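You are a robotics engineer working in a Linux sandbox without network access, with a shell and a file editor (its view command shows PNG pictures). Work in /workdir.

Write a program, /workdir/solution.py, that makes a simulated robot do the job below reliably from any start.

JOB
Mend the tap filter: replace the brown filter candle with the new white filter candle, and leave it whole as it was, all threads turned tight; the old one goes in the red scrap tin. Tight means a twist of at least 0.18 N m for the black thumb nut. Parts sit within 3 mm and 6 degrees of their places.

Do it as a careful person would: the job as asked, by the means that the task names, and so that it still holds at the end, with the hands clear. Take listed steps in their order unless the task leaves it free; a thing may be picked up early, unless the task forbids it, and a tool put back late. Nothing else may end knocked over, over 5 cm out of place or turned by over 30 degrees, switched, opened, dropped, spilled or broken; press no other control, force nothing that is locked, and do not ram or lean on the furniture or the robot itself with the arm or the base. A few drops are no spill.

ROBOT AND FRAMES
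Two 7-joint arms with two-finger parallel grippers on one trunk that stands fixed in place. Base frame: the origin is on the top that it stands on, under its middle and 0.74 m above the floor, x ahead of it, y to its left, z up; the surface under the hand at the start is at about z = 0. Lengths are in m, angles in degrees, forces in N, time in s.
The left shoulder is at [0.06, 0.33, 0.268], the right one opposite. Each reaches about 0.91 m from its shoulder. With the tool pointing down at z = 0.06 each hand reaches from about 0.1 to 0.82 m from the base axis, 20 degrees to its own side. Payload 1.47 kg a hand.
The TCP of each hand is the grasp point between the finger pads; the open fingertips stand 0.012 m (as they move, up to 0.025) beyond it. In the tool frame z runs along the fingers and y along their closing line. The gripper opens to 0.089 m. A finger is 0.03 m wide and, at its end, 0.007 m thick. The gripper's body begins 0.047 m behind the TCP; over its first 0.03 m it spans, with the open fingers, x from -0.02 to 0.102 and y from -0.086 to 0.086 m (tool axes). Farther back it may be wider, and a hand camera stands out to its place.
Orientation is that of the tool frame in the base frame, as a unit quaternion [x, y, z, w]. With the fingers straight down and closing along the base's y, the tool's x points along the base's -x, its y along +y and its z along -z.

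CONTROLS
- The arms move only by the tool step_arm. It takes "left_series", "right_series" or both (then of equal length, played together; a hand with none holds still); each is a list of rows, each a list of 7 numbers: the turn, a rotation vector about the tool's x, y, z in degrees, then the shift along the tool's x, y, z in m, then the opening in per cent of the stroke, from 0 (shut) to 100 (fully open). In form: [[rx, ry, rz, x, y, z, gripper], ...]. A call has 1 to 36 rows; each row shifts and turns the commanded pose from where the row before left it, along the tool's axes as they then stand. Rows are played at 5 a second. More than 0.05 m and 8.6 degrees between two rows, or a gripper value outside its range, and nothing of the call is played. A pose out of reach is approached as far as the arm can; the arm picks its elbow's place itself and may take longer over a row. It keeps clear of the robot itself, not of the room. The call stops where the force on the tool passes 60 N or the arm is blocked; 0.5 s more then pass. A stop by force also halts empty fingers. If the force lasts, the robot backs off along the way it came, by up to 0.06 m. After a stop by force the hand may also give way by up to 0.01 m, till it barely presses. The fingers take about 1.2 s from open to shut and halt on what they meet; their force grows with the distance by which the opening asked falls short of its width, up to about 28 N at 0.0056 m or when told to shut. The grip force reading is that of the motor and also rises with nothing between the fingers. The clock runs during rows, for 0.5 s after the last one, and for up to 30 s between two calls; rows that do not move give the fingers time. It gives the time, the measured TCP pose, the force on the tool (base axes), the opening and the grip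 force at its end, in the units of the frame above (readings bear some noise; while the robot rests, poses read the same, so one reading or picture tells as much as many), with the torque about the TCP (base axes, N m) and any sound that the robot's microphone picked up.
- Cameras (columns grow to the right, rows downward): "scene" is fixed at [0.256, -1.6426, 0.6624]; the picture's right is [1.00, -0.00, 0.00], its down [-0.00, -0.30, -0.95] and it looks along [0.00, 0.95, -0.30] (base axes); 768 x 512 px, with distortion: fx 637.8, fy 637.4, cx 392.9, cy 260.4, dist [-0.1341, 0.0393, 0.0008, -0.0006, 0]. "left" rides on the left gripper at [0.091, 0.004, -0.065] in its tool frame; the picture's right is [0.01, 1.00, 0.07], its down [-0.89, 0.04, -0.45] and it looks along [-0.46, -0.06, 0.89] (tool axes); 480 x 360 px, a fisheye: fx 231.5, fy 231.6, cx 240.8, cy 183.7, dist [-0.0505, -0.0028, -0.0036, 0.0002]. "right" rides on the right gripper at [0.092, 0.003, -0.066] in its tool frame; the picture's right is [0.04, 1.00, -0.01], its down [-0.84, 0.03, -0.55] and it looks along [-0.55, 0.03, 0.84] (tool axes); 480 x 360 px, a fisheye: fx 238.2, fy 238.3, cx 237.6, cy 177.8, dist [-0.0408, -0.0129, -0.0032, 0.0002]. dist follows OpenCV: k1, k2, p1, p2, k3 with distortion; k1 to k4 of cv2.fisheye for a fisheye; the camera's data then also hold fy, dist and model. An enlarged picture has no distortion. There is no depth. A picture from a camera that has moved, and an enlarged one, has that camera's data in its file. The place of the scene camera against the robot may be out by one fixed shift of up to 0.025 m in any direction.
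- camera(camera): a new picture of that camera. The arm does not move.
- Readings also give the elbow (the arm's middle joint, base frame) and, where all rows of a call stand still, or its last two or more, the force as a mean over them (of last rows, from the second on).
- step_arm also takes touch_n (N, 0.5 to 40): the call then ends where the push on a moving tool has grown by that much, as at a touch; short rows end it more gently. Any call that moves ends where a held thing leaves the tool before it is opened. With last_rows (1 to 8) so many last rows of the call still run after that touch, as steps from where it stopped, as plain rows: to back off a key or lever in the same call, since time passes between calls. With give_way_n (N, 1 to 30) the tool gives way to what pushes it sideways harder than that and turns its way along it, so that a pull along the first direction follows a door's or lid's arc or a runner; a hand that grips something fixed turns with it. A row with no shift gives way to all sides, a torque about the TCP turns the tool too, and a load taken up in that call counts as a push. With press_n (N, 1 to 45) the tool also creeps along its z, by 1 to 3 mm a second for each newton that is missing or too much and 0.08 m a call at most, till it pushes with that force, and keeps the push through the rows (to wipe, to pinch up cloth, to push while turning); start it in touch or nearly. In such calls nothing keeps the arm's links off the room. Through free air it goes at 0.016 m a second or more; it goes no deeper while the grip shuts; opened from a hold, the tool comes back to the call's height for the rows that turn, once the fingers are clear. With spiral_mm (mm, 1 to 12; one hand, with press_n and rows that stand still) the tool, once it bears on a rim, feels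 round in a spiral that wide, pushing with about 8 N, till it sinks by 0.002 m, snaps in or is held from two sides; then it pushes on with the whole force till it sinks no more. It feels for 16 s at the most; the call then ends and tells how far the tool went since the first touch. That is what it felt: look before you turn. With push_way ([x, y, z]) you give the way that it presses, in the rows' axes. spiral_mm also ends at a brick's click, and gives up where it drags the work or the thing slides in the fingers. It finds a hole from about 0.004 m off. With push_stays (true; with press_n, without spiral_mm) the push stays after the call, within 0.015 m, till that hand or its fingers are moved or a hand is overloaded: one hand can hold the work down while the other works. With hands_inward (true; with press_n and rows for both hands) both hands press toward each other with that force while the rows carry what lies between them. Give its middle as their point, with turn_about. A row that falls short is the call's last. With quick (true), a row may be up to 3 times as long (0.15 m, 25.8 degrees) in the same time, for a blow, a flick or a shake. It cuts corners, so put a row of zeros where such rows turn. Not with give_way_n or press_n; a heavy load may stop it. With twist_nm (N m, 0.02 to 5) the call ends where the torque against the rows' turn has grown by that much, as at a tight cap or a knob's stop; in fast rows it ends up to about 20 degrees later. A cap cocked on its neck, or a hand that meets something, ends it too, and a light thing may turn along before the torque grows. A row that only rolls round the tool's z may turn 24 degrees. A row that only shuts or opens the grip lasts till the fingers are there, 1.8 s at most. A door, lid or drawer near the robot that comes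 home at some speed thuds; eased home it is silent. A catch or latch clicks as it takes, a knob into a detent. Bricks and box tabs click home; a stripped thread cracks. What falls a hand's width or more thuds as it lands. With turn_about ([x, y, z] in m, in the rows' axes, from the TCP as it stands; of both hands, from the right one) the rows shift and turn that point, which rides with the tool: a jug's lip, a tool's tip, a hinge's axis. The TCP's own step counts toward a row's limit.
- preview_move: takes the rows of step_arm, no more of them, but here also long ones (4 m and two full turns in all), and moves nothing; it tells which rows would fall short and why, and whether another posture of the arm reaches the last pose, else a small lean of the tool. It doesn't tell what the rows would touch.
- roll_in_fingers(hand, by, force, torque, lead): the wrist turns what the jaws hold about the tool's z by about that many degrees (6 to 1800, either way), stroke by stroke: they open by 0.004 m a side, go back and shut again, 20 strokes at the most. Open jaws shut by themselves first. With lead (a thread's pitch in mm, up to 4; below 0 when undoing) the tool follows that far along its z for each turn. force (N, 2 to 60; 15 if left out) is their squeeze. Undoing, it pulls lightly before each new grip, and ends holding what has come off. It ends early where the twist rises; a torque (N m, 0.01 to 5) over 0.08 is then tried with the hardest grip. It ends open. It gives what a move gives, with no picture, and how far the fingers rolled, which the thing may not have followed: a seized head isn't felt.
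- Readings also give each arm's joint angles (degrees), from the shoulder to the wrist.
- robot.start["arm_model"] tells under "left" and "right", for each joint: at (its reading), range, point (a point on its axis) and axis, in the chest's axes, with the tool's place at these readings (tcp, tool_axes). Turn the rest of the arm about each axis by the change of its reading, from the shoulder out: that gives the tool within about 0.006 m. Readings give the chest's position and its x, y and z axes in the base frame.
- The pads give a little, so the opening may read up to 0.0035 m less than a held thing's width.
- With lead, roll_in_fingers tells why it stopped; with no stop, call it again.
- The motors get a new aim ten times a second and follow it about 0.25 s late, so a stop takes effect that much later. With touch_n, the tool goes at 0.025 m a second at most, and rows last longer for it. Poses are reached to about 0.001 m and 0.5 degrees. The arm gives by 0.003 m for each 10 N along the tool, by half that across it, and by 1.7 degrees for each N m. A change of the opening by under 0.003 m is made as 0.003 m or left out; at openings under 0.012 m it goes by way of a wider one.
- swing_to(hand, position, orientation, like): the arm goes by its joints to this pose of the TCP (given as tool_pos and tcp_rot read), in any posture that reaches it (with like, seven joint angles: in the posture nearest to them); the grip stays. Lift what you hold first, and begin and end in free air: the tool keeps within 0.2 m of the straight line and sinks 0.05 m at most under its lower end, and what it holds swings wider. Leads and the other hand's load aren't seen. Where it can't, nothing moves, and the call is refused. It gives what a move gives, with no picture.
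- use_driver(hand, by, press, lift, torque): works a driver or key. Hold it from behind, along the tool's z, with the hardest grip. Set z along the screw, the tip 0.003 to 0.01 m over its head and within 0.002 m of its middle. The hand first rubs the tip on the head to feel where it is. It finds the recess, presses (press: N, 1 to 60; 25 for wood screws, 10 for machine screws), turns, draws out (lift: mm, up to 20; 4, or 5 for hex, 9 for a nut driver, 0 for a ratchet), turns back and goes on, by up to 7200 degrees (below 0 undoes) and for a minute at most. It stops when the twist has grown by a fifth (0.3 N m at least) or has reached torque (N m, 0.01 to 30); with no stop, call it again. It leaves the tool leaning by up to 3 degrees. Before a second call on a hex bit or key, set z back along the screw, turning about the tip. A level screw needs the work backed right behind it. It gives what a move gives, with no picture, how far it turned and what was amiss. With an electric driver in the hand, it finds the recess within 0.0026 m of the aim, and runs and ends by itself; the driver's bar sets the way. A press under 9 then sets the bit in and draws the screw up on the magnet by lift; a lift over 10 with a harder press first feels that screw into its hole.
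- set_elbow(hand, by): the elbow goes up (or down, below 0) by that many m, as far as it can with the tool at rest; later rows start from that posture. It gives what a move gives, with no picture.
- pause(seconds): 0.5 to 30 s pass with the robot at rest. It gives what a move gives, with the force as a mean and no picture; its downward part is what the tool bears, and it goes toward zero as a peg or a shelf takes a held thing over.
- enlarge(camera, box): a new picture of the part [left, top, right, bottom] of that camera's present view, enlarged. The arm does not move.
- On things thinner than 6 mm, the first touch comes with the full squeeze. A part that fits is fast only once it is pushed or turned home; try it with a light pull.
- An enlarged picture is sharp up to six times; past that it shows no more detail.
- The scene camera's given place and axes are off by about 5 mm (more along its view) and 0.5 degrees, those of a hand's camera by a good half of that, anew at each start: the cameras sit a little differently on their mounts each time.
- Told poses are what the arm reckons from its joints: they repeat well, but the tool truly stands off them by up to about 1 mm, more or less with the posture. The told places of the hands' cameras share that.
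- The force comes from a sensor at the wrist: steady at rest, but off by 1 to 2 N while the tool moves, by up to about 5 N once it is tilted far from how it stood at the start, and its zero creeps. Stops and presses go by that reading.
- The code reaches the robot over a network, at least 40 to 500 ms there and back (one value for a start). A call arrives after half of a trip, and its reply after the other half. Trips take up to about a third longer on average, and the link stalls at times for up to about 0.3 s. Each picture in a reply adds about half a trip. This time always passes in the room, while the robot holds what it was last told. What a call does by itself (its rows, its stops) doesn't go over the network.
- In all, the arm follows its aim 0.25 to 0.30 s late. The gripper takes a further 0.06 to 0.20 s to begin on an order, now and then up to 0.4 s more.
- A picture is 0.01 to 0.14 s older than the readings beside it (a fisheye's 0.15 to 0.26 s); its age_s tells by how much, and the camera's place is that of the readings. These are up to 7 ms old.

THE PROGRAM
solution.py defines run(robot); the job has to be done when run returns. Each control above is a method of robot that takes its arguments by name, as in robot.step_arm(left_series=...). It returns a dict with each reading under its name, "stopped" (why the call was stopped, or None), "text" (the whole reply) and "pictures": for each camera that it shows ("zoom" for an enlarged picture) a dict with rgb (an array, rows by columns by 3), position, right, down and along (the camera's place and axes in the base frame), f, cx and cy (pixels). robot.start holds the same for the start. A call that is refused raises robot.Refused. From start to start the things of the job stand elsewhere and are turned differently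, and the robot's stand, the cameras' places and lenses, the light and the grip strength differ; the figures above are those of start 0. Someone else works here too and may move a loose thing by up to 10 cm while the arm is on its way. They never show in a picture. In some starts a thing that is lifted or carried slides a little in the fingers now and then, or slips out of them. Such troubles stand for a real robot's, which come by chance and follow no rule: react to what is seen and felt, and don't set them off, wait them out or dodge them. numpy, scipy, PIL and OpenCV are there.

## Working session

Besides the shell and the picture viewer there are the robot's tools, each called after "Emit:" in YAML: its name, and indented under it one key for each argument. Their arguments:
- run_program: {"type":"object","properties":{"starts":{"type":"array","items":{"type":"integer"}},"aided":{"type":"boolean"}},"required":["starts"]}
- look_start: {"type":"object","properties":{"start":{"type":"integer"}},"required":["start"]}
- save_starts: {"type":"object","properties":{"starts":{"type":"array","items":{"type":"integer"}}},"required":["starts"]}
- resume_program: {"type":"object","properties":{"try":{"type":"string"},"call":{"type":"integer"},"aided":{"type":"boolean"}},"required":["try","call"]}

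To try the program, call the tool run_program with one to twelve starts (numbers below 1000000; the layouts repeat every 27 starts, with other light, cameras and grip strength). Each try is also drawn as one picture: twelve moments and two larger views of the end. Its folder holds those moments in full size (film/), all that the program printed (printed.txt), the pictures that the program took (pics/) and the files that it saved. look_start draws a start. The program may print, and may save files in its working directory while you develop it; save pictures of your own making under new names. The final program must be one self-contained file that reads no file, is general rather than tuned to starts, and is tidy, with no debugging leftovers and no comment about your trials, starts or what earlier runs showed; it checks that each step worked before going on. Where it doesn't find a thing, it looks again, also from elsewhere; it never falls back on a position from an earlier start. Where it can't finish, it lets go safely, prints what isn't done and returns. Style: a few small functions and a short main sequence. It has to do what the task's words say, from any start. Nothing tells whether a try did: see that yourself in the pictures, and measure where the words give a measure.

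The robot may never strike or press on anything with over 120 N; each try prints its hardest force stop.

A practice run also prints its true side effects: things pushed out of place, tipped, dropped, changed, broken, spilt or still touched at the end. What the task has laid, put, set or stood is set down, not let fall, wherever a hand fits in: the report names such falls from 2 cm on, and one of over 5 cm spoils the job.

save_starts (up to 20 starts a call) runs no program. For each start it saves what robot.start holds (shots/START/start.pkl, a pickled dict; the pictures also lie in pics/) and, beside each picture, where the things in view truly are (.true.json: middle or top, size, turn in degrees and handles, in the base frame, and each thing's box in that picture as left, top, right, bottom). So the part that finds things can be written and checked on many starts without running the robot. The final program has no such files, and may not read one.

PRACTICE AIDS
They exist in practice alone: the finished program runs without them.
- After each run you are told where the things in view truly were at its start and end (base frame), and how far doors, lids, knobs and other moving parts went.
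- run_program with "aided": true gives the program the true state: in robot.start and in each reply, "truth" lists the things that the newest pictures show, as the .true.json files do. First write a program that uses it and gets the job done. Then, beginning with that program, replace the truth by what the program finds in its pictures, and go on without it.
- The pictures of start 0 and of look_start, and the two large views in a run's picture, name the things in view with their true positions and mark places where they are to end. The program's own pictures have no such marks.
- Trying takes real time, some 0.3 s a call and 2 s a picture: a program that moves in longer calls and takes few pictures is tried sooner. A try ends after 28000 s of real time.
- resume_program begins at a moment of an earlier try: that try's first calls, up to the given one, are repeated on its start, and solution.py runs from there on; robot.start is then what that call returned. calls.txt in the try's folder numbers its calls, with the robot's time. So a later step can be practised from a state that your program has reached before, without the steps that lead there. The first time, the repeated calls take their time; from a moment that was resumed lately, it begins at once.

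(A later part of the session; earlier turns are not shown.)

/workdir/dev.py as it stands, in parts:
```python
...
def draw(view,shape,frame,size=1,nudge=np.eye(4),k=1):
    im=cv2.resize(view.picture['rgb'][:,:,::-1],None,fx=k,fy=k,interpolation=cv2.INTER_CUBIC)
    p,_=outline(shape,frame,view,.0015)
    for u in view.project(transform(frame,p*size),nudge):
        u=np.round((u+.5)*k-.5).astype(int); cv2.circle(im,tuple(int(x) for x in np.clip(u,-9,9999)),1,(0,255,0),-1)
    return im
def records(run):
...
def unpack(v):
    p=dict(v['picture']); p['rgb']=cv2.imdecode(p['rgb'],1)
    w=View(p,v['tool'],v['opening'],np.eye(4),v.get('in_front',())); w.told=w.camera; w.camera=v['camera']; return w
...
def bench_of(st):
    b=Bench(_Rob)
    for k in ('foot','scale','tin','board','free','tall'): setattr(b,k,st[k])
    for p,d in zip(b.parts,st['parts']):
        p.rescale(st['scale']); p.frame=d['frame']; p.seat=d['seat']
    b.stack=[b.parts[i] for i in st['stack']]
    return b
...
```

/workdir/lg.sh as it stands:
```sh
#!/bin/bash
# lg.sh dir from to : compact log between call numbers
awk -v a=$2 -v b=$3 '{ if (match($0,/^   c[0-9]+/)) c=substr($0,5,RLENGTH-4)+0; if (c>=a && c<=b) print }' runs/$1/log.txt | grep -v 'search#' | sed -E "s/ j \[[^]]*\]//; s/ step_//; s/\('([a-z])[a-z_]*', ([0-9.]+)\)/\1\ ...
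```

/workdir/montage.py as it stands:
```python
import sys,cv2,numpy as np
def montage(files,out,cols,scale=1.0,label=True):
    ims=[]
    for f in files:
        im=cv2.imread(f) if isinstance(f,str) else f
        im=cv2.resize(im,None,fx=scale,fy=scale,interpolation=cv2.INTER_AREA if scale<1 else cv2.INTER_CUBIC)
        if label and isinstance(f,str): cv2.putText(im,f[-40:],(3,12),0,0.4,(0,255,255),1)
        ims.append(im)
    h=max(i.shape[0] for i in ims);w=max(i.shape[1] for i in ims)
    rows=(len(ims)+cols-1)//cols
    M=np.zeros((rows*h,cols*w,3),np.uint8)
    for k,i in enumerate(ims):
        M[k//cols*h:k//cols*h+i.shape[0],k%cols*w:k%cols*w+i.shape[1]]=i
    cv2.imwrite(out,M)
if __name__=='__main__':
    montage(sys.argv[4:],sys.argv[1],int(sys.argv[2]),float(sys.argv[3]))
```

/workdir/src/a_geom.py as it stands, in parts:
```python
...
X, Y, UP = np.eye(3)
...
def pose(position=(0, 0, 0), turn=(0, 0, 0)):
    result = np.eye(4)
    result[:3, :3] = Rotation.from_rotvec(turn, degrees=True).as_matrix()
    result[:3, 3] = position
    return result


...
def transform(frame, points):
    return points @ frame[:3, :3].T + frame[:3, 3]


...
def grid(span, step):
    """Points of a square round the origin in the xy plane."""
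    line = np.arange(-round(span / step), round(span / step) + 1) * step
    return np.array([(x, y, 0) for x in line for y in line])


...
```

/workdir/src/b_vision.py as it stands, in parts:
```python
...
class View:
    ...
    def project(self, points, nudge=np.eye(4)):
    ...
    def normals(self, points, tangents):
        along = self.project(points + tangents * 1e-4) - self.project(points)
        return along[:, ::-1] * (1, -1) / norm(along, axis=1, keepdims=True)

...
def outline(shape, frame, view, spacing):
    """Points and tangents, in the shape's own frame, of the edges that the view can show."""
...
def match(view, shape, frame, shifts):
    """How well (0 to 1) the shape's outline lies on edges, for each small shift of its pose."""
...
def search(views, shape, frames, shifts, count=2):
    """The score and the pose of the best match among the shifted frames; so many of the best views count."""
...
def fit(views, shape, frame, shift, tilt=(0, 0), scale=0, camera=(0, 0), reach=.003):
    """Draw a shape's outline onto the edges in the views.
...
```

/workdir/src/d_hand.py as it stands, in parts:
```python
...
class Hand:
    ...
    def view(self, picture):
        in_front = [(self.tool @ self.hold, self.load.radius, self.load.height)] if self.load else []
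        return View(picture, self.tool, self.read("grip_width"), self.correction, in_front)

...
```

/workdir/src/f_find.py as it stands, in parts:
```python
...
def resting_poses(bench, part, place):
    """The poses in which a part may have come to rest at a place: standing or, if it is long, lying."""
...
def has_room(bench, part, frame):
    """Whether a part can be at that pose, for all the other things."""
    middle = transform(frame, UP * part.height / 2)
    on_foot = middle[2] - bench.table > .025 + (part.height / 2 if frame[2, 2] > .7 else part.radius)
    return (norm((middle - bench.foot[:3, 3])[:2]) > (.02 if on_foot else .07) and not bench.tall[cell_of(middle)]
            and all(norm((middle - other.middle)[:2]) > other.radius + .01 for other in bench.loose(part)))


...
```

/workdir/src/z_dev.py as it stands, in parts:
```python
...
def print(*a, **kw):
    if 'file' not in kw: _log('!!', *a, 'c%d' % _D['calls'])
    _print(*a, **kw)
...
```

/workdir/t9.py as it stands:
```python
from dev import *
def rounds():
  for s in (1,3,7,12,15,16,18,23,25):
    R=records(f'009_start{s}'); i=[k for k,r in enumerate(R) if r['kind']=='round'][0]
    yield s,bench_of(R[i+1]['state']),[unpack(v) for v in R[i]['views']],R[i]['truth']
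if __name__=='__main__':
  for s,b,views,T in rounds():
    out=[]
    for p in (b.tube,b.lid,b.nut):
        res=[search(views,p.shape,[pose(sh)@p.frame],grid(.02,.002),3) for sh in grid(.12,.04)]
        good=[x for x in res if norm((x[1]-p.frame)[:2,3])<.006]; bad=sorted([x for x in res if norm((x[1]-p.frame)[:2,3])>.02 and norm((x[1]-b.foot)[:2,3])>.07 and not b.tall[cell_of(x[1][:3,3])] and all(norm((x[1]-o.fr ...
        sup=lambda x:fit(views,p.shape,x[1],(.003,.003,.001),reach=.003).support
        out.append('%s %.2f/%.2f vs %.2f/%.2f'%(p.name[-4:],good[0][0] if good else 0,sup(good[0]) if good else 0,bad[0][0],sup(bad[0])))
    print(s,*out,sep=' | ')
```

```bash
cd /workdir && sed -n 73,135p runs/010_start21/log.txt | grep -v 'search#' | sed -E 's/ F \[[^]]*\]//; s/EXTRA.*approached as far as the arm can://' | cut -c1-190 | awk 'NR<=26 || /row/' | head -40; echo; sed -n 15,45p runs/010_start8/log.txt | grep -v 'search#' | cut -c1-120
```

```text
## unscrew c69 t112
## measure right hand c69 t112
   c70 t116 l step_ 15 [0.2093, 0.0936, 0.3682] h25 l0.3 Tz 0.0 w 0.0748 j [22, -42, 22, 126, 15, 94, -115] 
   c71 t120 l swing 0 [0.2707, 0.693, 0.368] h-120 l0.3 Tz 0.01 w 0.0748 j [-42, -12, -16, 106, -3, 85, 3] 
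   c72 t123 r swing 0 [0.3318, -0.2643, 0.3679] h-46 l0.1 Tz 0.01 w 0.0888 j [29, -39, -10, 127, -6, 91, -113] 
   c73 t125 r step_ 8 [0.2388, -0.2868, 0.2693] h-47 l0.0 Tz 0.01 w 0.0888 j [27, -64, -8, 154, -7, 89, -110] 
   c77 t130 r step_ 12 [0.2389, -0.2869, 0.21] h-127 l0.3 Tz 0.01 w 0.0888 j [4, -65, 8, 164, 7, 81, -48] 
   c81 t134 r step_ 13 [0.2383, -0.2868, 0.2148] h-207 l9.9 Tz -0.01 w 0.0888 j [-22, -59, 22, 158, 21, 89, 12] 
   c85 t140 r step_ 13 [0.2391, -0.2868, 0.2147] h73 l0.3 Tz 0.01 w 0.0888 j [-28, -75, 28, 162, 28, 90, 87] 
  fit#18 support 0.89 moved [-1.2, -2.1, 0.0] scale 1.0001 cam [0.3, -1.2, 0.6] [ 0.36 -0.08  0.2 ]
 = measure right hand err [0.7, -0.2, -0.2] scale 0.960 true 0.964
   c89 t145 r step_ 10 [0.239, -0.2873, 0.2103] h-225 l0.1 Tz 0.01 w 0.0444 j [-9, -68, 17, 164, 16, 83, 40] 
  fit#20 support 0.86 moved [-0.1, 0.1, 0.0]
 = locate_filter right hand err [0.6, -0.2, -0.2]
 = locate right hand thumb nut
# steady left hand right hand c92 t146
   c93 t149 l swing 0 [0.188, 0.0803, 0.3677] h-184 l0.1 Tz 0.0 w 0.0748 j [52, -38, 7, 127, 4, 91, 54] 
   c94 t154 l step_ 19 [0.2458, -0.206, 0.0925] h-183 l40.0 Tz -0.08 w 0.0 j [74, 19, -2, 124, 95, 14, -21] 
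  fit#22 support 0.89 moved [0.1, -0.0, 0.0]
 = locate_filter right hand err [0.6, -0.2, -0.2]
   c98 t158 l step_ 1 [0.2431, -0.2309, 0.0637] h-183 l40.0 Tz -0.1 w 0.0 j [74, 27, -1, 118, 101, 13, -26] 
   c99 t158 l step_ 1 [0.2431, -0.231, 0.0634] h-184 l40.0 Tz -0.09 w 0.0 j [74, 27, -1, 118, 100, 13, -26] 
   c100 t161 l step_ 13 ('touch_n', 4) [0.2434, -0.2314, 0.0514] h-184 l40.0 Tz -0.09 w 0.0 j [74, 28, -1, 117, 103, 14, -29] STOP row 9 (left hand): the force on the tool changed by as much
 = lower left hand -0.7
   c101 t163 l step_ 6 ('press_n', 20) [0.2434, -0.2313, 0.0512] h-184 l40.6 Tz -0.16 w 0.0 j [74, 28, -1, 117, 105, 14, -32] 
   c102 t163 r step_ 1 [0.2389, -0.2873, 0.2103] h-225 l0.1 Tz 0.01 w 0.0444 j [-9, -68, 17, 164, 16, 83, 40] 

 = find_tin [ 0.585 -0.31   0.   ]
 = survey err [0.0, 5.0, 7.0] scale 1.000 true 1.006 err [0.0, -1.0, 2.5] tilt 0.0 true 0 [ 0.585 -0.3    0.   ] [0.592,
## touch_table c17 t29
   c18 t42 r step_ 19 [0.4346, -0.2299, 0.0843] h-90 l0.3 F [0.1, -0.2, -0.1] Tz -0.01 w 0.0 j [18, -1, -3, 145, 0, 36, 
   c21 t44 r step_ 1 [0.4349, -0.2299, 0.0845] h-90 l0.2 F [0.2, -0.1, 0.1] Tz 0.0 w 0.0 j [18, -1, -3, 145, 0, 36, -75]
   c22 t47 r step_ 12 ('touch_n', 4) [0.4356, -0.2304, 0.0559] h-90 l0.4 F [0.0, -0.2, 0.2] Tz 0.01 w 0.0 j [18, 4, -3, 
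 = lower right hand 36.0
!! Setback: the table was not felt where it should be. c22
# let_go c22 t47
   c23 t48 r step_ 3 [0.4349, -0.2301, 0.1266] h-90 l0.1 F [-0.1, 0.0, -0.1] Tz -0.01 w 0.0 j [18, -7, -3, 143, -1, 44, 
   c24 t51 r step_ 13 [0.3304, -0.2569, 0.3685] h-90 l0.6 F [0.1, 0.1, 0.0] Tz -0.01 w 0.0 j [18, -38, -2, 127, -1, 91, 
   c25 t54 r swing 0 [0.2708, -0.6934, 0.368] h-240 l0.2 F [0.1, 0.2, 0.1] Tz 0.0 w 0.0 j [-42, -11, -16, 105, -3, 86, 3
## touch_table c25 t54
   c26 t58 r swing 0 [0.3154, -0.214, 0.3677] h-135 l0.2 F [0.2, -0.1, 0.1] Tz -0.01 w 0.0 j [39, -38, -9, 127, -6, 91, 
   c27 t61 r step_ 15 [0.344, -0.1991, 0.085] h-135 l0.3 F [0.0, 0.1, 0.4] Tz 0.0 w 0.0 j [38, -16, -14, 159, -6, 36, -1
   c30 t63 r step_ 1 [0.3449, -0.1994, 0.0853] h-135 l0.3 F [0.0, 0.0, 0.3] Tz 0.01 w 0.0 j [38, -16, -14, 159, -6, 36, 
   c31 t66 r step_ 12 ('touch_n', 4) [0.3445, -0.1988, 0.0529] h-135 l0.2 F [0.0, 0.0, 0.2] Tz 0.0 w 0.0 j [38, -9, -14,
 = lower right hand 33.0
!! Setback: the table was not felt where it should be. c31
# let_go c31 t66
   c32 t67 r step_ 3 [0.3443, -0.1994, 0.1235] h-135 l0.1 F [0.1, 0.1, 0.0] Tz 0.0 w 0.0 j [37, -22, -12, 157, -6, 45, -
   c33 t70 r step_ 12 [0.3139, -0.2133, 0.3678] h-135 l0.3 F [0.1, 0.1, 0.0] Tz 0.0 w 0.0 j [36, -38, -7, 127, -5, 91, -
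   c34 t73 r swing 0 [0.271, -0.6934, 0.3681] h-240 l0.1 F [0.1, 0.1, 0.3] Tz 0.01 w 0.0 j [-42, -11, -15, 106, -3, 85, 
## touch_table c34 t73
   c35 t76 r swing 0 [0.2387, -0.1147, 0.3681] h-120 l0.3 F [0.2, -0.1, 0.1] Tz -0.01 w 0.0 j [35, -39, 10, 127, 6, 91, 
   c36 t80 r step_ 16 [0.3443, 0.0149, 0.084] h-120 l0.3 F [-0.1, -0.1, 0.2] Tz 0.0 w 0.0 j [33, 9, 18, 132, -5, 39, -6]
   c39 t82 r step_ 1 [0.3442, 0.0147, 0.0841] h-120 l0.3 F [-0.2, -0.1, 0.2] Tz 0.0 w 0.0 j [33, 9, 18, 132, -5, 39, -6]
   c40 t85 r step_ 12 ('touch_n', 4) [0.3445, 0.0147, 0.0289] h-120 l0.3 F [0.1, 0.1, 0.3] Tz 0.01 w 0.0 j [34, 17, 16, 
   c41 t88 r step_ 12 ('touch_n', 4) [0.3448, 0.0148, 0.0174] h-120 l0.3 F [-0.3, -0.2, 1.1] Tz 0.0 w 0.0 j [34, 19, 15,
 = lower right hand -2.5
```

```bash
cd /workdir && ./lg.sh 010_start9 205 256 150; grep -n -A12 'did not get hold' runs/010_start9/log.txt | cut -c1-150 | head -5; grep -n '= seek' runs/010_start9/log.txt runs/010_start11/log.txt
```

```text
c208 t349 r 9 [0.3296 -0.2506 0.1387] h-150 l0.2 F [0.2 -0.4 0.4] Tz 0.01 w 0.074 
fit#82 support 0.79 moved [1.1 0.7 -0.6]
fit#83 support 0.79 moved [0.1 -0.3 -0.6]
= locate right hand clear tube err [-0.9 -0.3 -0.9] tilt 0.0 true 0
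c212 t352 r 1 [0.3306 -0.25 0.1387] h-150 l0.2 F [0.3 -0.3 0.4] Tz 0.0 w 0.074 
c213 t354 r 10 t4 [0.3302 -0.2497 0.0918] h-150 l0.3 F [0.3 0.1 0.8] Tz 0.01 w 0.074 
c214 t356 r 1 [0.3302 -0.2496 0.092] h-150 l0.2 F [0.3 -0.3 0.9] Tz 0.0 w 0.0545 
c215 t357 r 4 [0.3299 -0.2493 0.1273] h-150 l0.3 F [0.3 -0.2 0.0] Tz 0.01 w 0.0545 
= take clear tube right lean 0
# put_on_rod right hand c215 t357
c216 t359 r 13 [0.3156 -0.1911 0.251] h-137 l0.4 F [0.4 -0.5 0.1] Tz 0.01 w 0.042 STOP7 the held thing left the tool; the commanded pose is now the
!! Setback: the clear tube left the fingers. c216
# let_go c216 t359
c217 t360 r 1 [0.316 -0.191 0.2513] h-137 l0.3 F [0.0 -0.4 0.3] Tz 0.01 w 0.0721 
c218 t361 r 1 [0.316 -0.191 0.2512] h-137 l0.3 F [0.1 -0.2 0.3] Tz 0.0 w 0.0721 
# seek clear tube c218 t361
c219 t365 r 16 [0.2755 -0.1519 0.2624] h-31 l0.1 F [-0.2 -0.6 0.5] Tz -0.01 w 0.0888 
T clear filter tube [0.332 -0.249 0.043] -> [0.329 -0.204 0.043] yaw -24.0 tilt 0
c222 t370 r 14 [0.2755 -0.231 0.2014] h-111 l24.9 F [-0.1 -0.3 0.4] Tz 0.01 w 0.0888 
c225 t375 r 15 [0.3956 -0.1907 0.2072] h-192 l10.0 F [0.6 -0.4 0.8] Tz 0.0 w 0.0888 
c228 t381 r 13 [0.3562 -0.271 0.2082] h89 l0.2 F [0.0 -0.3 0.5] Tz 0.01 w 0.0888 
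fit#85 support 0.25 moved [-1.1 4.3 -1.4]
fit#86 support 0.36 moved [1.9 0.0 -4.8]
fit#87 support 0.31 moved [0.5 0.1 -3.8]
fit#88 support 0.31 moved [2.2 -3.2 -0.7]
fit#89 support 0.35 moved [-2.6 0.1 2.3]
fit#90 support 0.17 moved [-0.0 -4.4 0.1]
fit#91 support 0.24 moved [0.2 -0.9 0.4]
fit#92 support 0.36 moved [-1.0 0.7 1.7]
fit#93 support 0.47 moved [0.5 1.6 -1.3]
= seek clear tube  err [-0.7 0.3 -1.5] tilt 0.0 true 0
## put_back clear tube c230 t382
c231 t415 r 8 [0.3287 -0.2038 0.137] h-225 l0.1 F [0.1 -0.4 0.3] Tz 0.01 w 0.074 
fit#95 support 0.69 moved [-0.2 -0.0 0.7]
fit#96 support 0.69 moved [0.8 -1.0 0.7]
= locate right hand clear tube err [-0.8 0.2 -0.9] tilt 0.0 true 0
c235 t418 r 1 [0.3279 -0.2043 0.136] h-225 l0.1 F [0.4 -0.9 0.4] Tz 0.0 w 0.074 
c236 t421 r 10 t4 [0.3275 -0.2037 0.091] h-225 l0.1 F [0.5 -0.3 0.4] Tz 0.01 w 0.074 
c237 t422 r 1 [0.3275 -0.2037 0.0911] h-225 l0.1 F [0.6 -0.2 0.7] Tz 0.0 w 0.054 
c238 t424 r 4 [0.3277 -0.2039 0.1264] h-225 l0.1 F [0.1 -0.4 -0.3] Tz 0.0 w 0.054 
= take clear tube right lean 0
# put_on_rod right hand c238 t424
c239 t426 r 13 [0.3153 -0.1677 0.295] h-207 l0.2 F [0.5 -0.9 -0.3] Tz 0.0 w 0.042 STOP8 the held thing left the tool; the commanded pose is now the
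!! Setback: the clear tube left the fingers. c239
# let_go c239 t426
c240 t427 r 1 [0.3153 -0.1676 0.2951] h-207 l0.2 F [0.5 -0.8 0.0] Tz 0.0 w 0.0721 
c241 t428 r 1 [0.3153 -0.1676 0.2951] h-207 l0.2 F [0.3 -0.7 0.0] Tz 0.0 w 0.0721 
# seek clear tube c241 t428
c242 t434 r 26 [0.235 -0.1276 0.2628] h-27 l0.1 F [0.6 -1.0 0.6] Tz 0.01 w 0.0888 
T clear filter tube [0.329 -0.204 0.043] -> [0.383 -0.277 0.019] yaw 27.0 tilt 90
c245 t439 r 16 [0.3947 -0.2479 0.202] h-108 l24.8 F [0.1 -0.8 0.0] Tz 0.04 w 0.0888 
c248 t444 r 15 [0.3952 -0.1676 0.2067] h-188 l10.0 F [-0.1 -0.4 0.3] Tz 0.01 w 0.0888 
c251 t450 r 15 [0.3551 -0.2479 0.2074] h-267 l0.4 F [0.5 -0.4 0.1] Tz 0.01 w 0.0888 
fit#98 support 0.23 moved [-1.6 1.4 1.5]
fit#99 support 0.32 moved [-1.7 1.0 -3.4]
fit#100 support 0.16 moved [0.2 0.4 -6.4]
fit#101 support 0.19 moved [-0.3 -0.1 -0.9]
fit#102 support 0.23 moved [-1.4 0.8 1.8]
fit#103 support 0.32 moved [-1.7 1.0 -3.4]
fit#104 support 0.33 moved [1.7 -1.3 5.5]
fit#105 support 0.39 moved [1.7 -1.4 5.6]
fit#106 support 0.39 moved [-0.3 -1.4 5.6]
!! Setback: the clear tube was not found. c253
# let_go c253 t451
c254 t482 r 1 [0.355 -0.2479 0.2078] h-267 l0.3 F [0.4 -0.1 0.3] Tz 0.02 w 0.0888 
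c255 t482 r 1 [0.355 -0.2479 0.2078] h-267 l0.3 F [0.3 -0.2 0.3] Tz 0.01 w 0.0888 
# seek clear tube c255 t482
c256 t490 r 35 [0.2353 -0.1264 0.2615] h-28 l0.2 F [0.3 -0.8 0.4] Tz 0.02 w 0.0888 
611:!! Setback: the fingers did not get hold of the clear tube. c454
612-# let_go c454 t1282
613-   c455 t1284 r step_ 1 [0.4214, -0.2172, 0.0362] h-150 l42.8 F [0.5, -0.7, 0.2] Tz 0.08 w 0.0721 j [86, -70, -109, 160, -142, 35, 63] 
614-   c456 t1285 r step_ 5 [0.4214, -0.2172, 0.2043] h-150 l42.7 F [0.1, -0.4, 0.1] Tz 0.04 w 0.0721 j [64, -62, -64, 165, -83, 31, 36] 
615-   c457 t1287 r step_ 4 [0.4215, -0.2166, 0.1651] h-150 l42.7 F [0.2, -0.4, 0.6] Tz 0.04 w 0.0752 j [67, -57, -74, 165, -98, 25, 46] 
runs/010_start9/log.txt:305: = seek clear tube  err [-0.7, 0.3, -1.5] tilt 0.0 true 0
runs/010_start9/log.txt:602: = seek clear tube  err [74.1, 80.4, 3.7] tilt 87.7 true 90
runs/010_start9/log.txt:640: = seek clear tube  err [123.4, 2.4, -10.7] tilt 91.0 true 90
runs/010_start11/log.txt:202: = seek clear tube stack err [0.2, -0.3, -0.0] tilt 0.0 true 0
runs/010_start11/log.txt:359: = seek clear tube  err [-0.6, -0.3, 0.8] tilt 0.0 true 0
```

View /workdir/runs/010_start9/film.png

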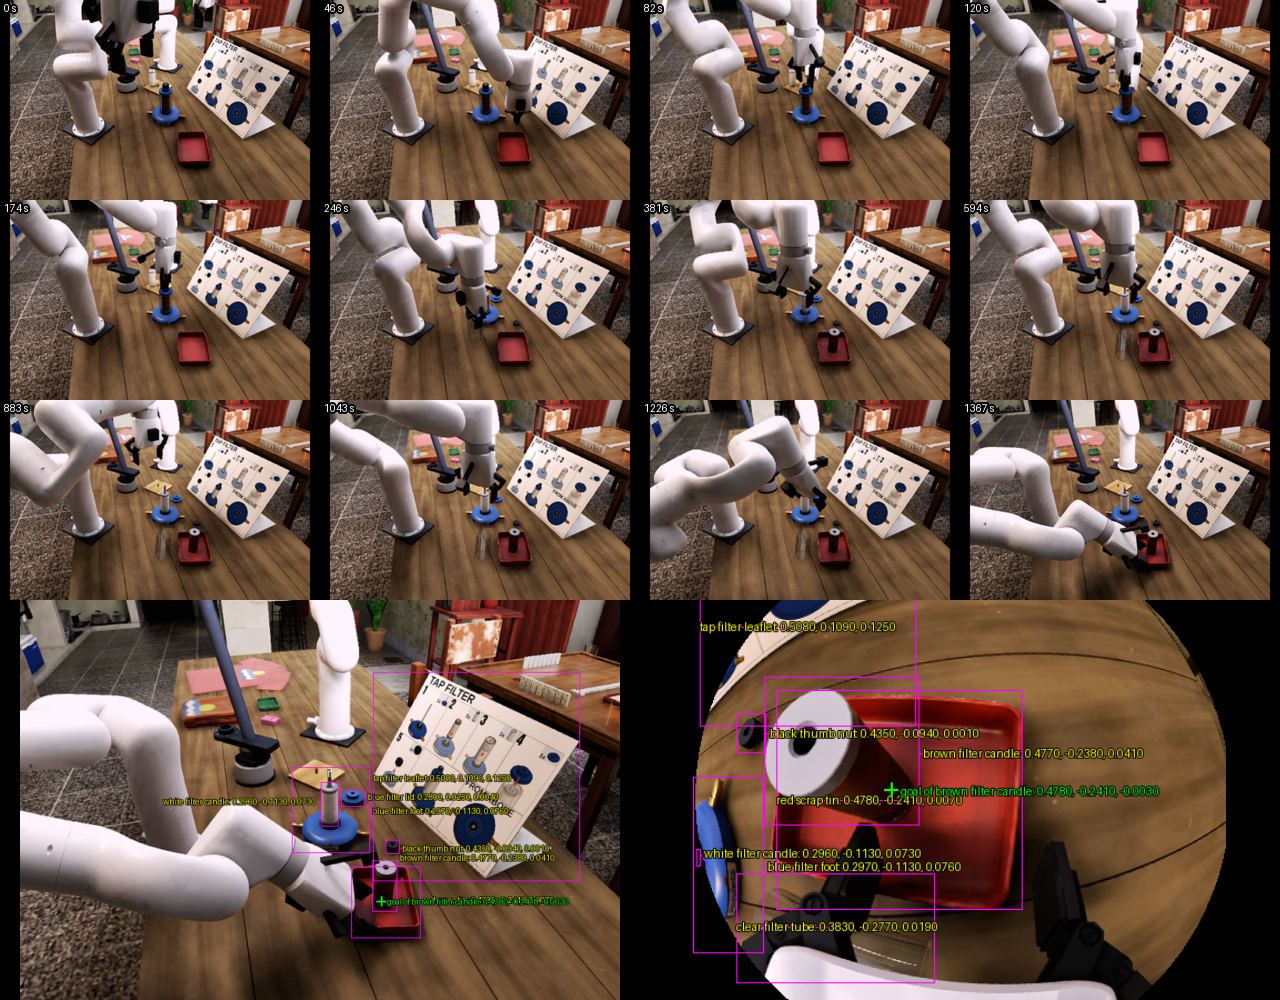

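```bash
cd /workdir && cat dev.py t10.py sub.py; sed -n 120,136p runs/010_start21/log.txt | cut -c1-150 | head -8; grep -m2 -A0 'c22 \|c31 ' runs/010_start8/log.txt | cut -c100-330
```

```text
import json, glob, pickle, time, sys
exec(''.join(open(f).read() for f in sorted(glob.glob('/workdir/src/[a-y]_*.py'))))
from montage import montage
def load(f):
    d=json.load(open(f.replace('.png','.json')))
    d={k:(np.array(v) if isinstance(v,list) else v) for k,v in d.items()}
    d['rgb']=cv2.imread(f)[:,:,::-1].copy(); return d
def fake_view(p, opening=0.089, corr=np.eye(4)):
    v=View(p,np.eye(4),opening,corr)
    m=pose((0.091,0.003,-0.065)); m[:3,:3]=np.transpose([[0,1,0],[-.866,0,-.5],[-.5,0,.866]])
    v.tool=v.camera@inv(m); return v
def sc(shape,s,z=0,edges=None): return [Drum(d.radius*s,(d.low+z)*s,(d.high+z)*s,d.edges if edges is None else edges,d.solid) for d in shape]
def draw(view,shape,frame,size=1,nudge=np.eye(4),k=1):
    im=cv2.resize(view.picture['rgb'][:,:,::-1],None,fx=k,fy=k,interpolation=cv2.INTER_CUBIC)
    p,_=outline(shape,frame,view,.0015)
    for u in view.project(transform(frame,p*size),nudge):
        u=np.round((u+.5)*k-.5).astype(int); cv2.circle(im,tuple(int(x) for x in np.clip(u,-9,9999)),1,(0,255,0),-1)
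    return im
def records(run):
    out=[]
    with open(f'/workdir/runs/{run}/data.pkl','rb') as f:
        while True:
            try: out.append(pickle.load(f))
            except EOFError: break
    ids={}
    for r in out:
        for i,v in enumerate(r.get('views',[])):
            if 'id' in v: ids[v['id']]=v
            if 'ref' in v: r['views'][i]=dict(ids[v['ref']],in_front=v['in_front'])
    return out
def unpack(v):
    p=dict(v['picture']); p['rgb']=cv2.imdecode(p['rgb'],1)
    w=View(p,v['tool'],v['opening'],np.eye(4),v.get('in_front',())); w.told=w.camera; w.camera=v['camera']; return w
def mm(v): return (np.array(v)*1000).round(1)
class _Rob:
    Refused=KeyError; start=pickle.load(open('/workdir/shots/1/start.pkl','rb'))
def bench_of(st):
    b=Bench(_Rob)
    for k in ('foot','scale','tin','board','free','tall'): setattr(b,k,st[k])
    for p,d in zip(b.parts,st['parts']):
        p.rescale(st['scale']); p.frame=d['frame']; p.seat=d['seat']
    b.stack=[b.parts[i] for i in st['stack']]
    return b
NAMES={'brown candle':'brown filter candle','white candle':'white filter candle','clear tube':'clear filter tube','lid':'blue filter lid','thumb nut':'black thumb nut'}
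from t9 import *
rng=np.random.default_rng(0)
for s,b,views,T in rounds():
    b.look_round=lambda *a:views; out=[]
    for p in (b.tube,b.lid,b.nut):
        keep=p.frame; a=rng.uniform(0,6.3); p.frame=pose((.1*np.cos(a),.1*np.sin(a),0))@keep; t=time.time()
        try: seek(b,p); out.append(f'{mm(p.middle-T[NAMES[p.name]]["centre"])} tilt {tilt_of(p.frame[:3,2]):.0f} {time.time()-t:.0f}s')
        except Setback as e: out.append(str(e))
        p.frame=keep; b.stack=[b.old]
    print(s,*out,sep=' | ',flush=True)
def sub(f,a,b,n=1):
    s=open(f).read(); assert s.count(a)==n,(f,a,s.count(a)); open(f,'w').write(s.replace(a,b))
def redef(f,name,new,indent=''):
    import re
    s=open(f).read()
    m=re.search(r'^%sdef %s\(.*?(?=\n\n%s\S|\n\n\n\S|\n*\Z)'%(indent,name,indent or '\n'),s,re.S|re.M); assert m,name
    open(f,'w').write(s[:m.start()]+new.strip('\n')+s[m.end():])
   c118 t195 r step_ 1 [0.2388, -0.2874, 0.1766] h46 l0.3 F [-0.5, 0.0, 0.2] Tz 0.0 w 0.0328 j [88, -105, -46, 164, -50, 116, -151] 
   c119 t199 r step_ 13 [0.2389, -0.2872, 0.1747] h-250 l0.4 F [-0.6, -0.6, -0.3] Tz 0.0 w 0.0328 j [26, -66, -12, 170, -11, 75, 94] 
   c120 t200 r step_ 1 [0.2387, -0.2875, 0.176] h-250 l0.3 F [0.2, -0.2, 0.2] Tz 0.0 w 0.0244 j [26, -66, -12, 170, -11, 76, 94] 
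   c121 t204 r step_ 13 [0.2395, -0.2877, 0.177] h51 l0.1 F [0.0, -4.0, 0.6] Tz -0.01 w 0.0244 j [89, -105, -46, 163, -50, 116, -155] 
   c122 t204 r step_ 1 [0.2383, -0.2874, 0.177] h50 l0.0 F [-0.1, -0.1, 0.6] Tz 0.01 w 0.0324 j [89, -105, -46, 163, -50, 116, -154] 
   c123 t208 r step_ 13 [0.2385, -0.2873, 0.1751] h-249 l0.3 F [-0.6, -0.5, 0.2] Tz 0.01 w 0.0324 j [26, -66, -11, 170, -11, 75, 93] 
   c124 t209 r step_ 1 [0.2388, -0.2873, 0.1754] h-249 l0.2 F [-0.8, -0.2, 0.2] Tz 0.0 w 0.0244 j [26, -66, -11, 170, -11, 75, 93] 
   c125 t213 r step_ 13 [0.2396, -0.2875, 0.1762] h51 l0.1 F [0.4, -3.2, 0.9] Tz 0.0 w 0.0244 j [89, -105, -46, 163, -50, 116, -156] 
 w 0.0 j [18, 4, -3, 146, 1, 31, -76] STOP row 8 (right hand): the force on the tool changed by as much as was asked; the 
```

```bash
cd /workdir && cat > t11.py <<'E'
from dev import *
R=records('010_start9')
r=[r for r in R if r['n']==100][0]
T=r['truth']['clear filter tube']; print({k:v for k,v in T.items() if k!='box'})
st=[x for x in R if x['kind']=='state' and x['n']<100][-1]; b=bench_of(st['state'])
views=[unpack(v) for v in r['views']]
best=max(((search(views,b.tube.shape,[pose(T['centre'],UP*h)@pose(turn=Y*90)@pose(-UP*b.tube.height/2)],grid(.004,.001),3),h) for h in range(0,180,2)),key=lambda x:x[0][0])
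print(best[0][0],best[1]); fr=best[0][1]
print([match(v,b.tube.shape,fr,np.zeros((1,3))).round(2) for v in views], fit(views,b.tube.shape,fr,(.004,.004,.004),tilt=(3,3),reach=.004).support)
ims=[v.picture['rgb'][:,:,::-1] for v in views]
cv2.imwrite('v/a.png',np.vstack([np.hstack(ims[:2]+[draw(views[1],b.tube.shape,fr)]),np.hstack(ims[2:]+[draw(views[3],b.tube.shape,fr)])]))
E
python3 t11.py
```

```text
{'name': 'clear filter tube', 'centre': [0.383, -0.277, 0.019], 'size': [0.054, 0.052, 0.101], 'yaw': 27.0, 'tilt': 90, 'foot_top_z': [-0.018, 0.055]}
0.35289470976581944 116
[array([0.29]), array([0.38]), array([0.31]), array([0.37])] 0.4535198555956679
```

View /workdir/v/a.png

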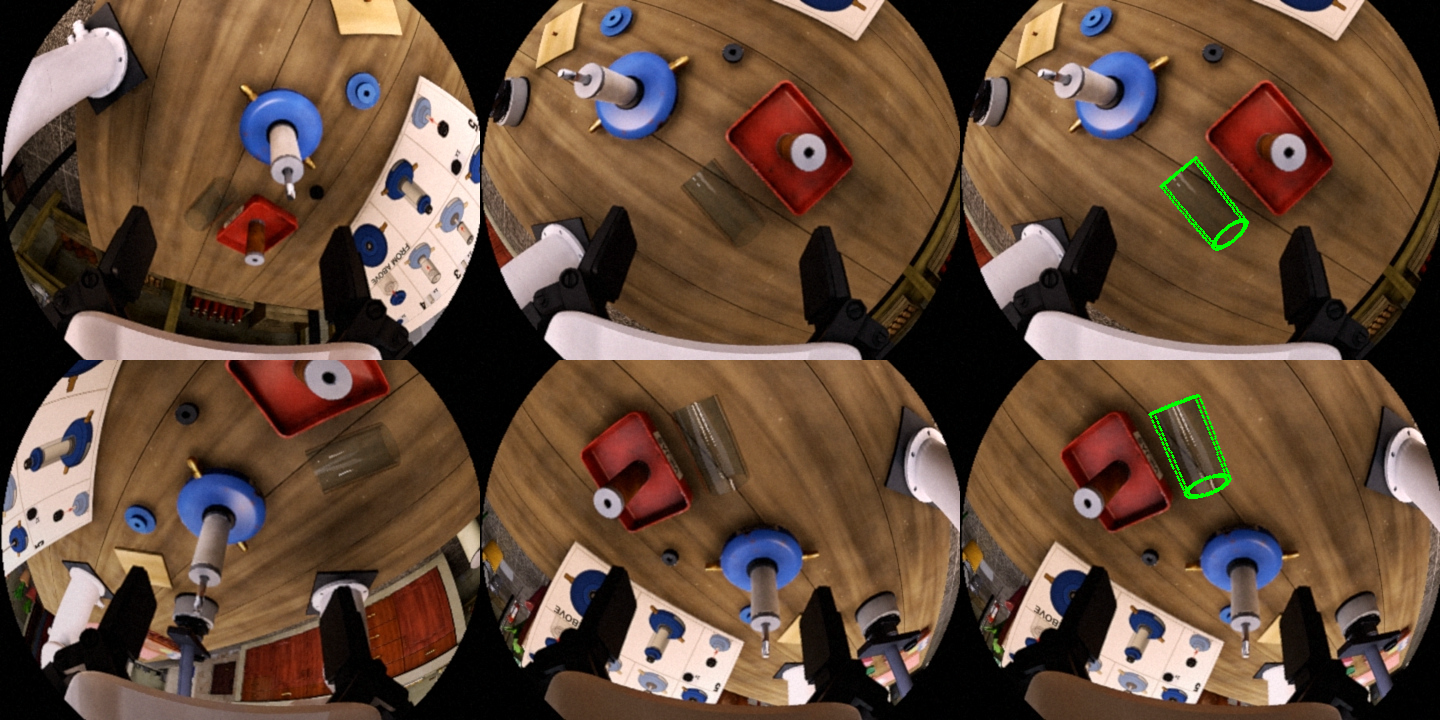

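```bash
cd /workdir && cat t9.py | head -20; cat > t12.py <<'E'
from dev import *
def maps(v):
    rgb=cv2.GaussianBlur(v.picture['rgb'].astype('f'),(0,0),1.5)
    lg=np.log(rgb+8); rb=lg[...,0]-lg[...,2]; rg=lg[...,0]-lg[...,1]; gb=lg[...,1]-lg[...,2]
    warm=(rg>.12)&(rg<.8)&(gb>0)
    m=np.median(rb[warm]); L=lg.mean(2)-np.median(lg.mean(2)[warm])
    return [v.picture['rgb'][:,:,::-1],cv2.applyColorMap(np.clip((rb/m-.3)/1.0*255,0,255).astype('uint8'),cv2.COLORMAP_JET),cv2.applyColorMap(np.clip((L+.8)/1.2*255,0,255).astype('uint8'),cv2.COLORMAP_JET)]
R=records('010_start9')
r=[r for r in R if r['n']==100][0]
vs=[unpack(r['views'][1])]
for s in (4,17):
    r=[r for r in records(f'010_start{s}') if r['kind']=='round'][0]; vs.append(unpack(r['views'][2]))
cv2.imwrite('v/a.png',np.vstack([np.hstack(maps(v)) for v in vs]))
E
python3 t12.py
```

```text
from dev import *
def rounds():
  for s in (1,3,7,12,15,16,18,23,25):
    R=records(f'009_start{s}'); i=[k for k,r in enumerate(R) if r['kind']=='round'][0]
    yield s,bench_of(R[i+1]['state']),[unpack(v) for v in R[i]['views']],R[i]['truth']
if __name__=='__main__':
  for s,b,views,T in rounds():
    out=[]
    for p in (b.tube,b.lid,b.nut):
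        res=[search(views,p.shape,[pose(sh)@p.frame],grid(.02,.002),3) for sh in grid(.12,.04)]
        good=[x for x in res if norm((x[1]-p.frame)[:2,3])<.006]; bad=sorted([x for x in res if norm((x[1]-p.frame)[:2,3])>.02 and norm((x[1]-b.foot)[:2,3])>.07 and not b.tall[cell_of(x[1][:3,3])] and all(norm((x[1]-o.frame)[:2,3])>.035 for o in b.loose(p))],key=lambda x:-x[0])
        sup=lambda x:fit(views,p.shape,x[1],(.003,.003,.001),reach=.003).support
        out.append('%s %.2f/%.2f vs %.2f/%.2f'%(p.name[-4:],good[0][0] if good else 0,sup(good[0]) if good else 0,bad[0][0],sup(bad[0])))
    print(s,*out,sep=' | ')
```

View /workdir/v/a.png

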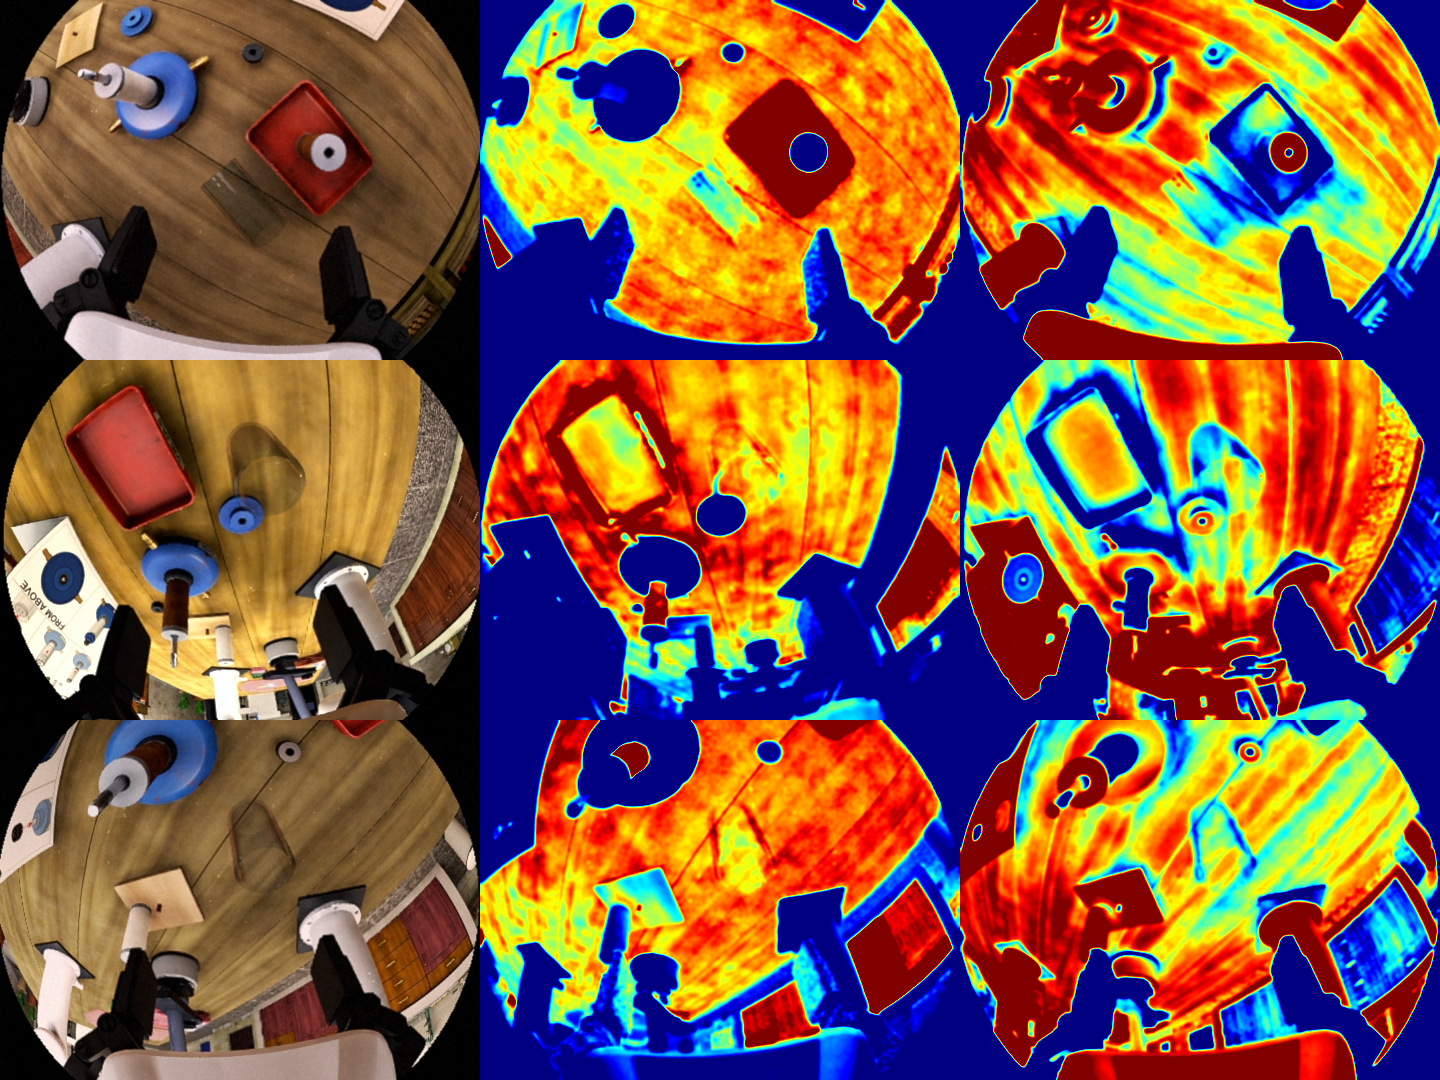

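```bash
cd /workdir && nproc && cat > t13.py <<'E'
from dev import *
from multiprocessing import Pool
def shade_slopes(v):
    if not hasattr(v,'_s'):
        lg=np.log(cv2.GaussianBlur(v.picture['rgb'].astype('f'),(0,0),1.5)+8)
        L=lg.mean(2); g=np.dstack(np.gradient(L)[::-1])
        tint=norm(np.array(np.gradient(lg-L[...,None],axis=(0,1))),axis=(0,3))
        calm=cv2.dilate((np.maximum(tint/.03,norm(g,axis=2)/.14)).astype('f'),np.ones((7,7)))<1
        v._s=np.pad((g/np.hypot(norm(g,axis=2,keepdims=True),.02)*calm[...,None])[1:-1,1:-1],((1,1),(1,1),(0,0)))
    return v._s
def smatch(view,shape,frame,shifts):
    points,tangents=outline(shape[:1],frame,view,.004)
    if len(points)<20: return np.zeros(len(shifts))
    points,tangents=transform(frame,points),tangents@frame[:3,:3].T
    px,n=view.project(points),view.normals(points,tangents)
    n*=np.sign(((px-px.mean(0))*n).sum(1))[:,None]
    rim=(n@px.T).max(1)<(n*px).sum(1)+1.5
    points,n=points[rim],n[rim]
    if len(points)<20: return np.zeros(len(shifts))
    rates=np.array([view.project(points+a*.005)-view.project(points-a*.005) for a in np.eye(3)])/.01
    p=np.clip(np.round(view.project(points)+np.tensordot(shifts,rates,1)).astype(int),0,view.size-1)
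    return (shade_slopes(view)[p[...,1],p[...,0]]*n).sum(2).mean(1)
def test(a):
    run,n=a; R=records(run)
    i=[k for k,r in enumerate(R) if (r['n']==n if n else r['kind']=='round')]
    if not i: return ''
    i=i[0]; r=R[i]; b=bench_of([x for x in R[:i+2] if x['kind']=='state'][-1]['state'])
    views=[unpack(v) for v in r['views']]; c=np.array(r['truth']['clear filter tube']['centre']); p=b.tube; sh=grid(.02,.002)
    res=[]
    for spot in c+grid(.16,.04)+(.013,-.011,0):
        for fr in resting_poses(b,p,spot)[:19]:
            A=np.sort([smatch(v,p.shape,fr,sh) for v in views],axis=0)[1:].mean(0); B=np.sort([match(v,p.shape,fr,sh) for v in views],axis=0)[1:].mean(0)
            for k,S in enumerate((A,B,A+B)):
                f=pose(sh[S.argmax()])@fr
                if has_room(b,p,f): res.append((k,S.max(),norm(transform(f,UP*p.height/2)-c)))
    res=np.array(res)
    return f'{run} {n} '+' | '.join('%.2f vs %.2f'%(res[(res[:,0]==k)&(res[:,2]<.008),1].max(initial=0),res[(res[:,0]==k)&(res[:,2]>.035),1].max()) for k in range(3))
if __name__=='__main__':
    cv2.setNumThreads(1)
    print(*Pool(4).map(test,[('010_start9',n) for n in (100,110,130)]+[(f'010_start{s}',0) for s in (0,2,4,5,8,9,10,14,17)]),sep='\n')
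E
time OMP_NUM_THREADS=1 python3 t13.py
```

```text
2
010_start9 100 0.42 vs 0.36 | 0.33 vs 0.42 | 0.75 vs 0.49
010_start9 110 0.45 vs 0.39 | 0.33 vs 0.43 | 0.78 vs 0.54
010_start9 130 0.47 vs 0.39 | 0.33 vs 0.44 | 0.79 vs 0.49
010_start0 0 0.39 vs 0.40 | 0.47 vs 0.41 | 0.82 vs 0.50
010_start2 0 0.51 vs 0.36 | 0.48 vs 0.35 | 0.99 vs 0.58
010_start4 0 0.34 vs 0.35 | 0.47 vs 0.45 | 0.79 vs 0.52
010_start5 0 0.34 vs 0.35 | 0.45 vs 0.44 | 0.79 vs 0.51
010_start8 0 0.36 vs 0.32 | 0.43 vs 0.37 | 0.77 vs 0.52
010_start9 0 0.30 vs 0.36 | 0.41 vs 0.45 | 0.71 vs 0.49
010_start10 0 0.42 vs 0.38 | 0.46 vs 0.43 | 0.87 vs 0.67
010_start14 0 0.32 vs 0.36 | 0.54 vs 0.46 | 0.86 vs 0.68
010_start17 0 0.39 vs 0.41 | 0.41 vs 0.45 | 0.79 vs 0.59
real	3m5.025s
user	6m4.479s
sys	0m0.640s
```

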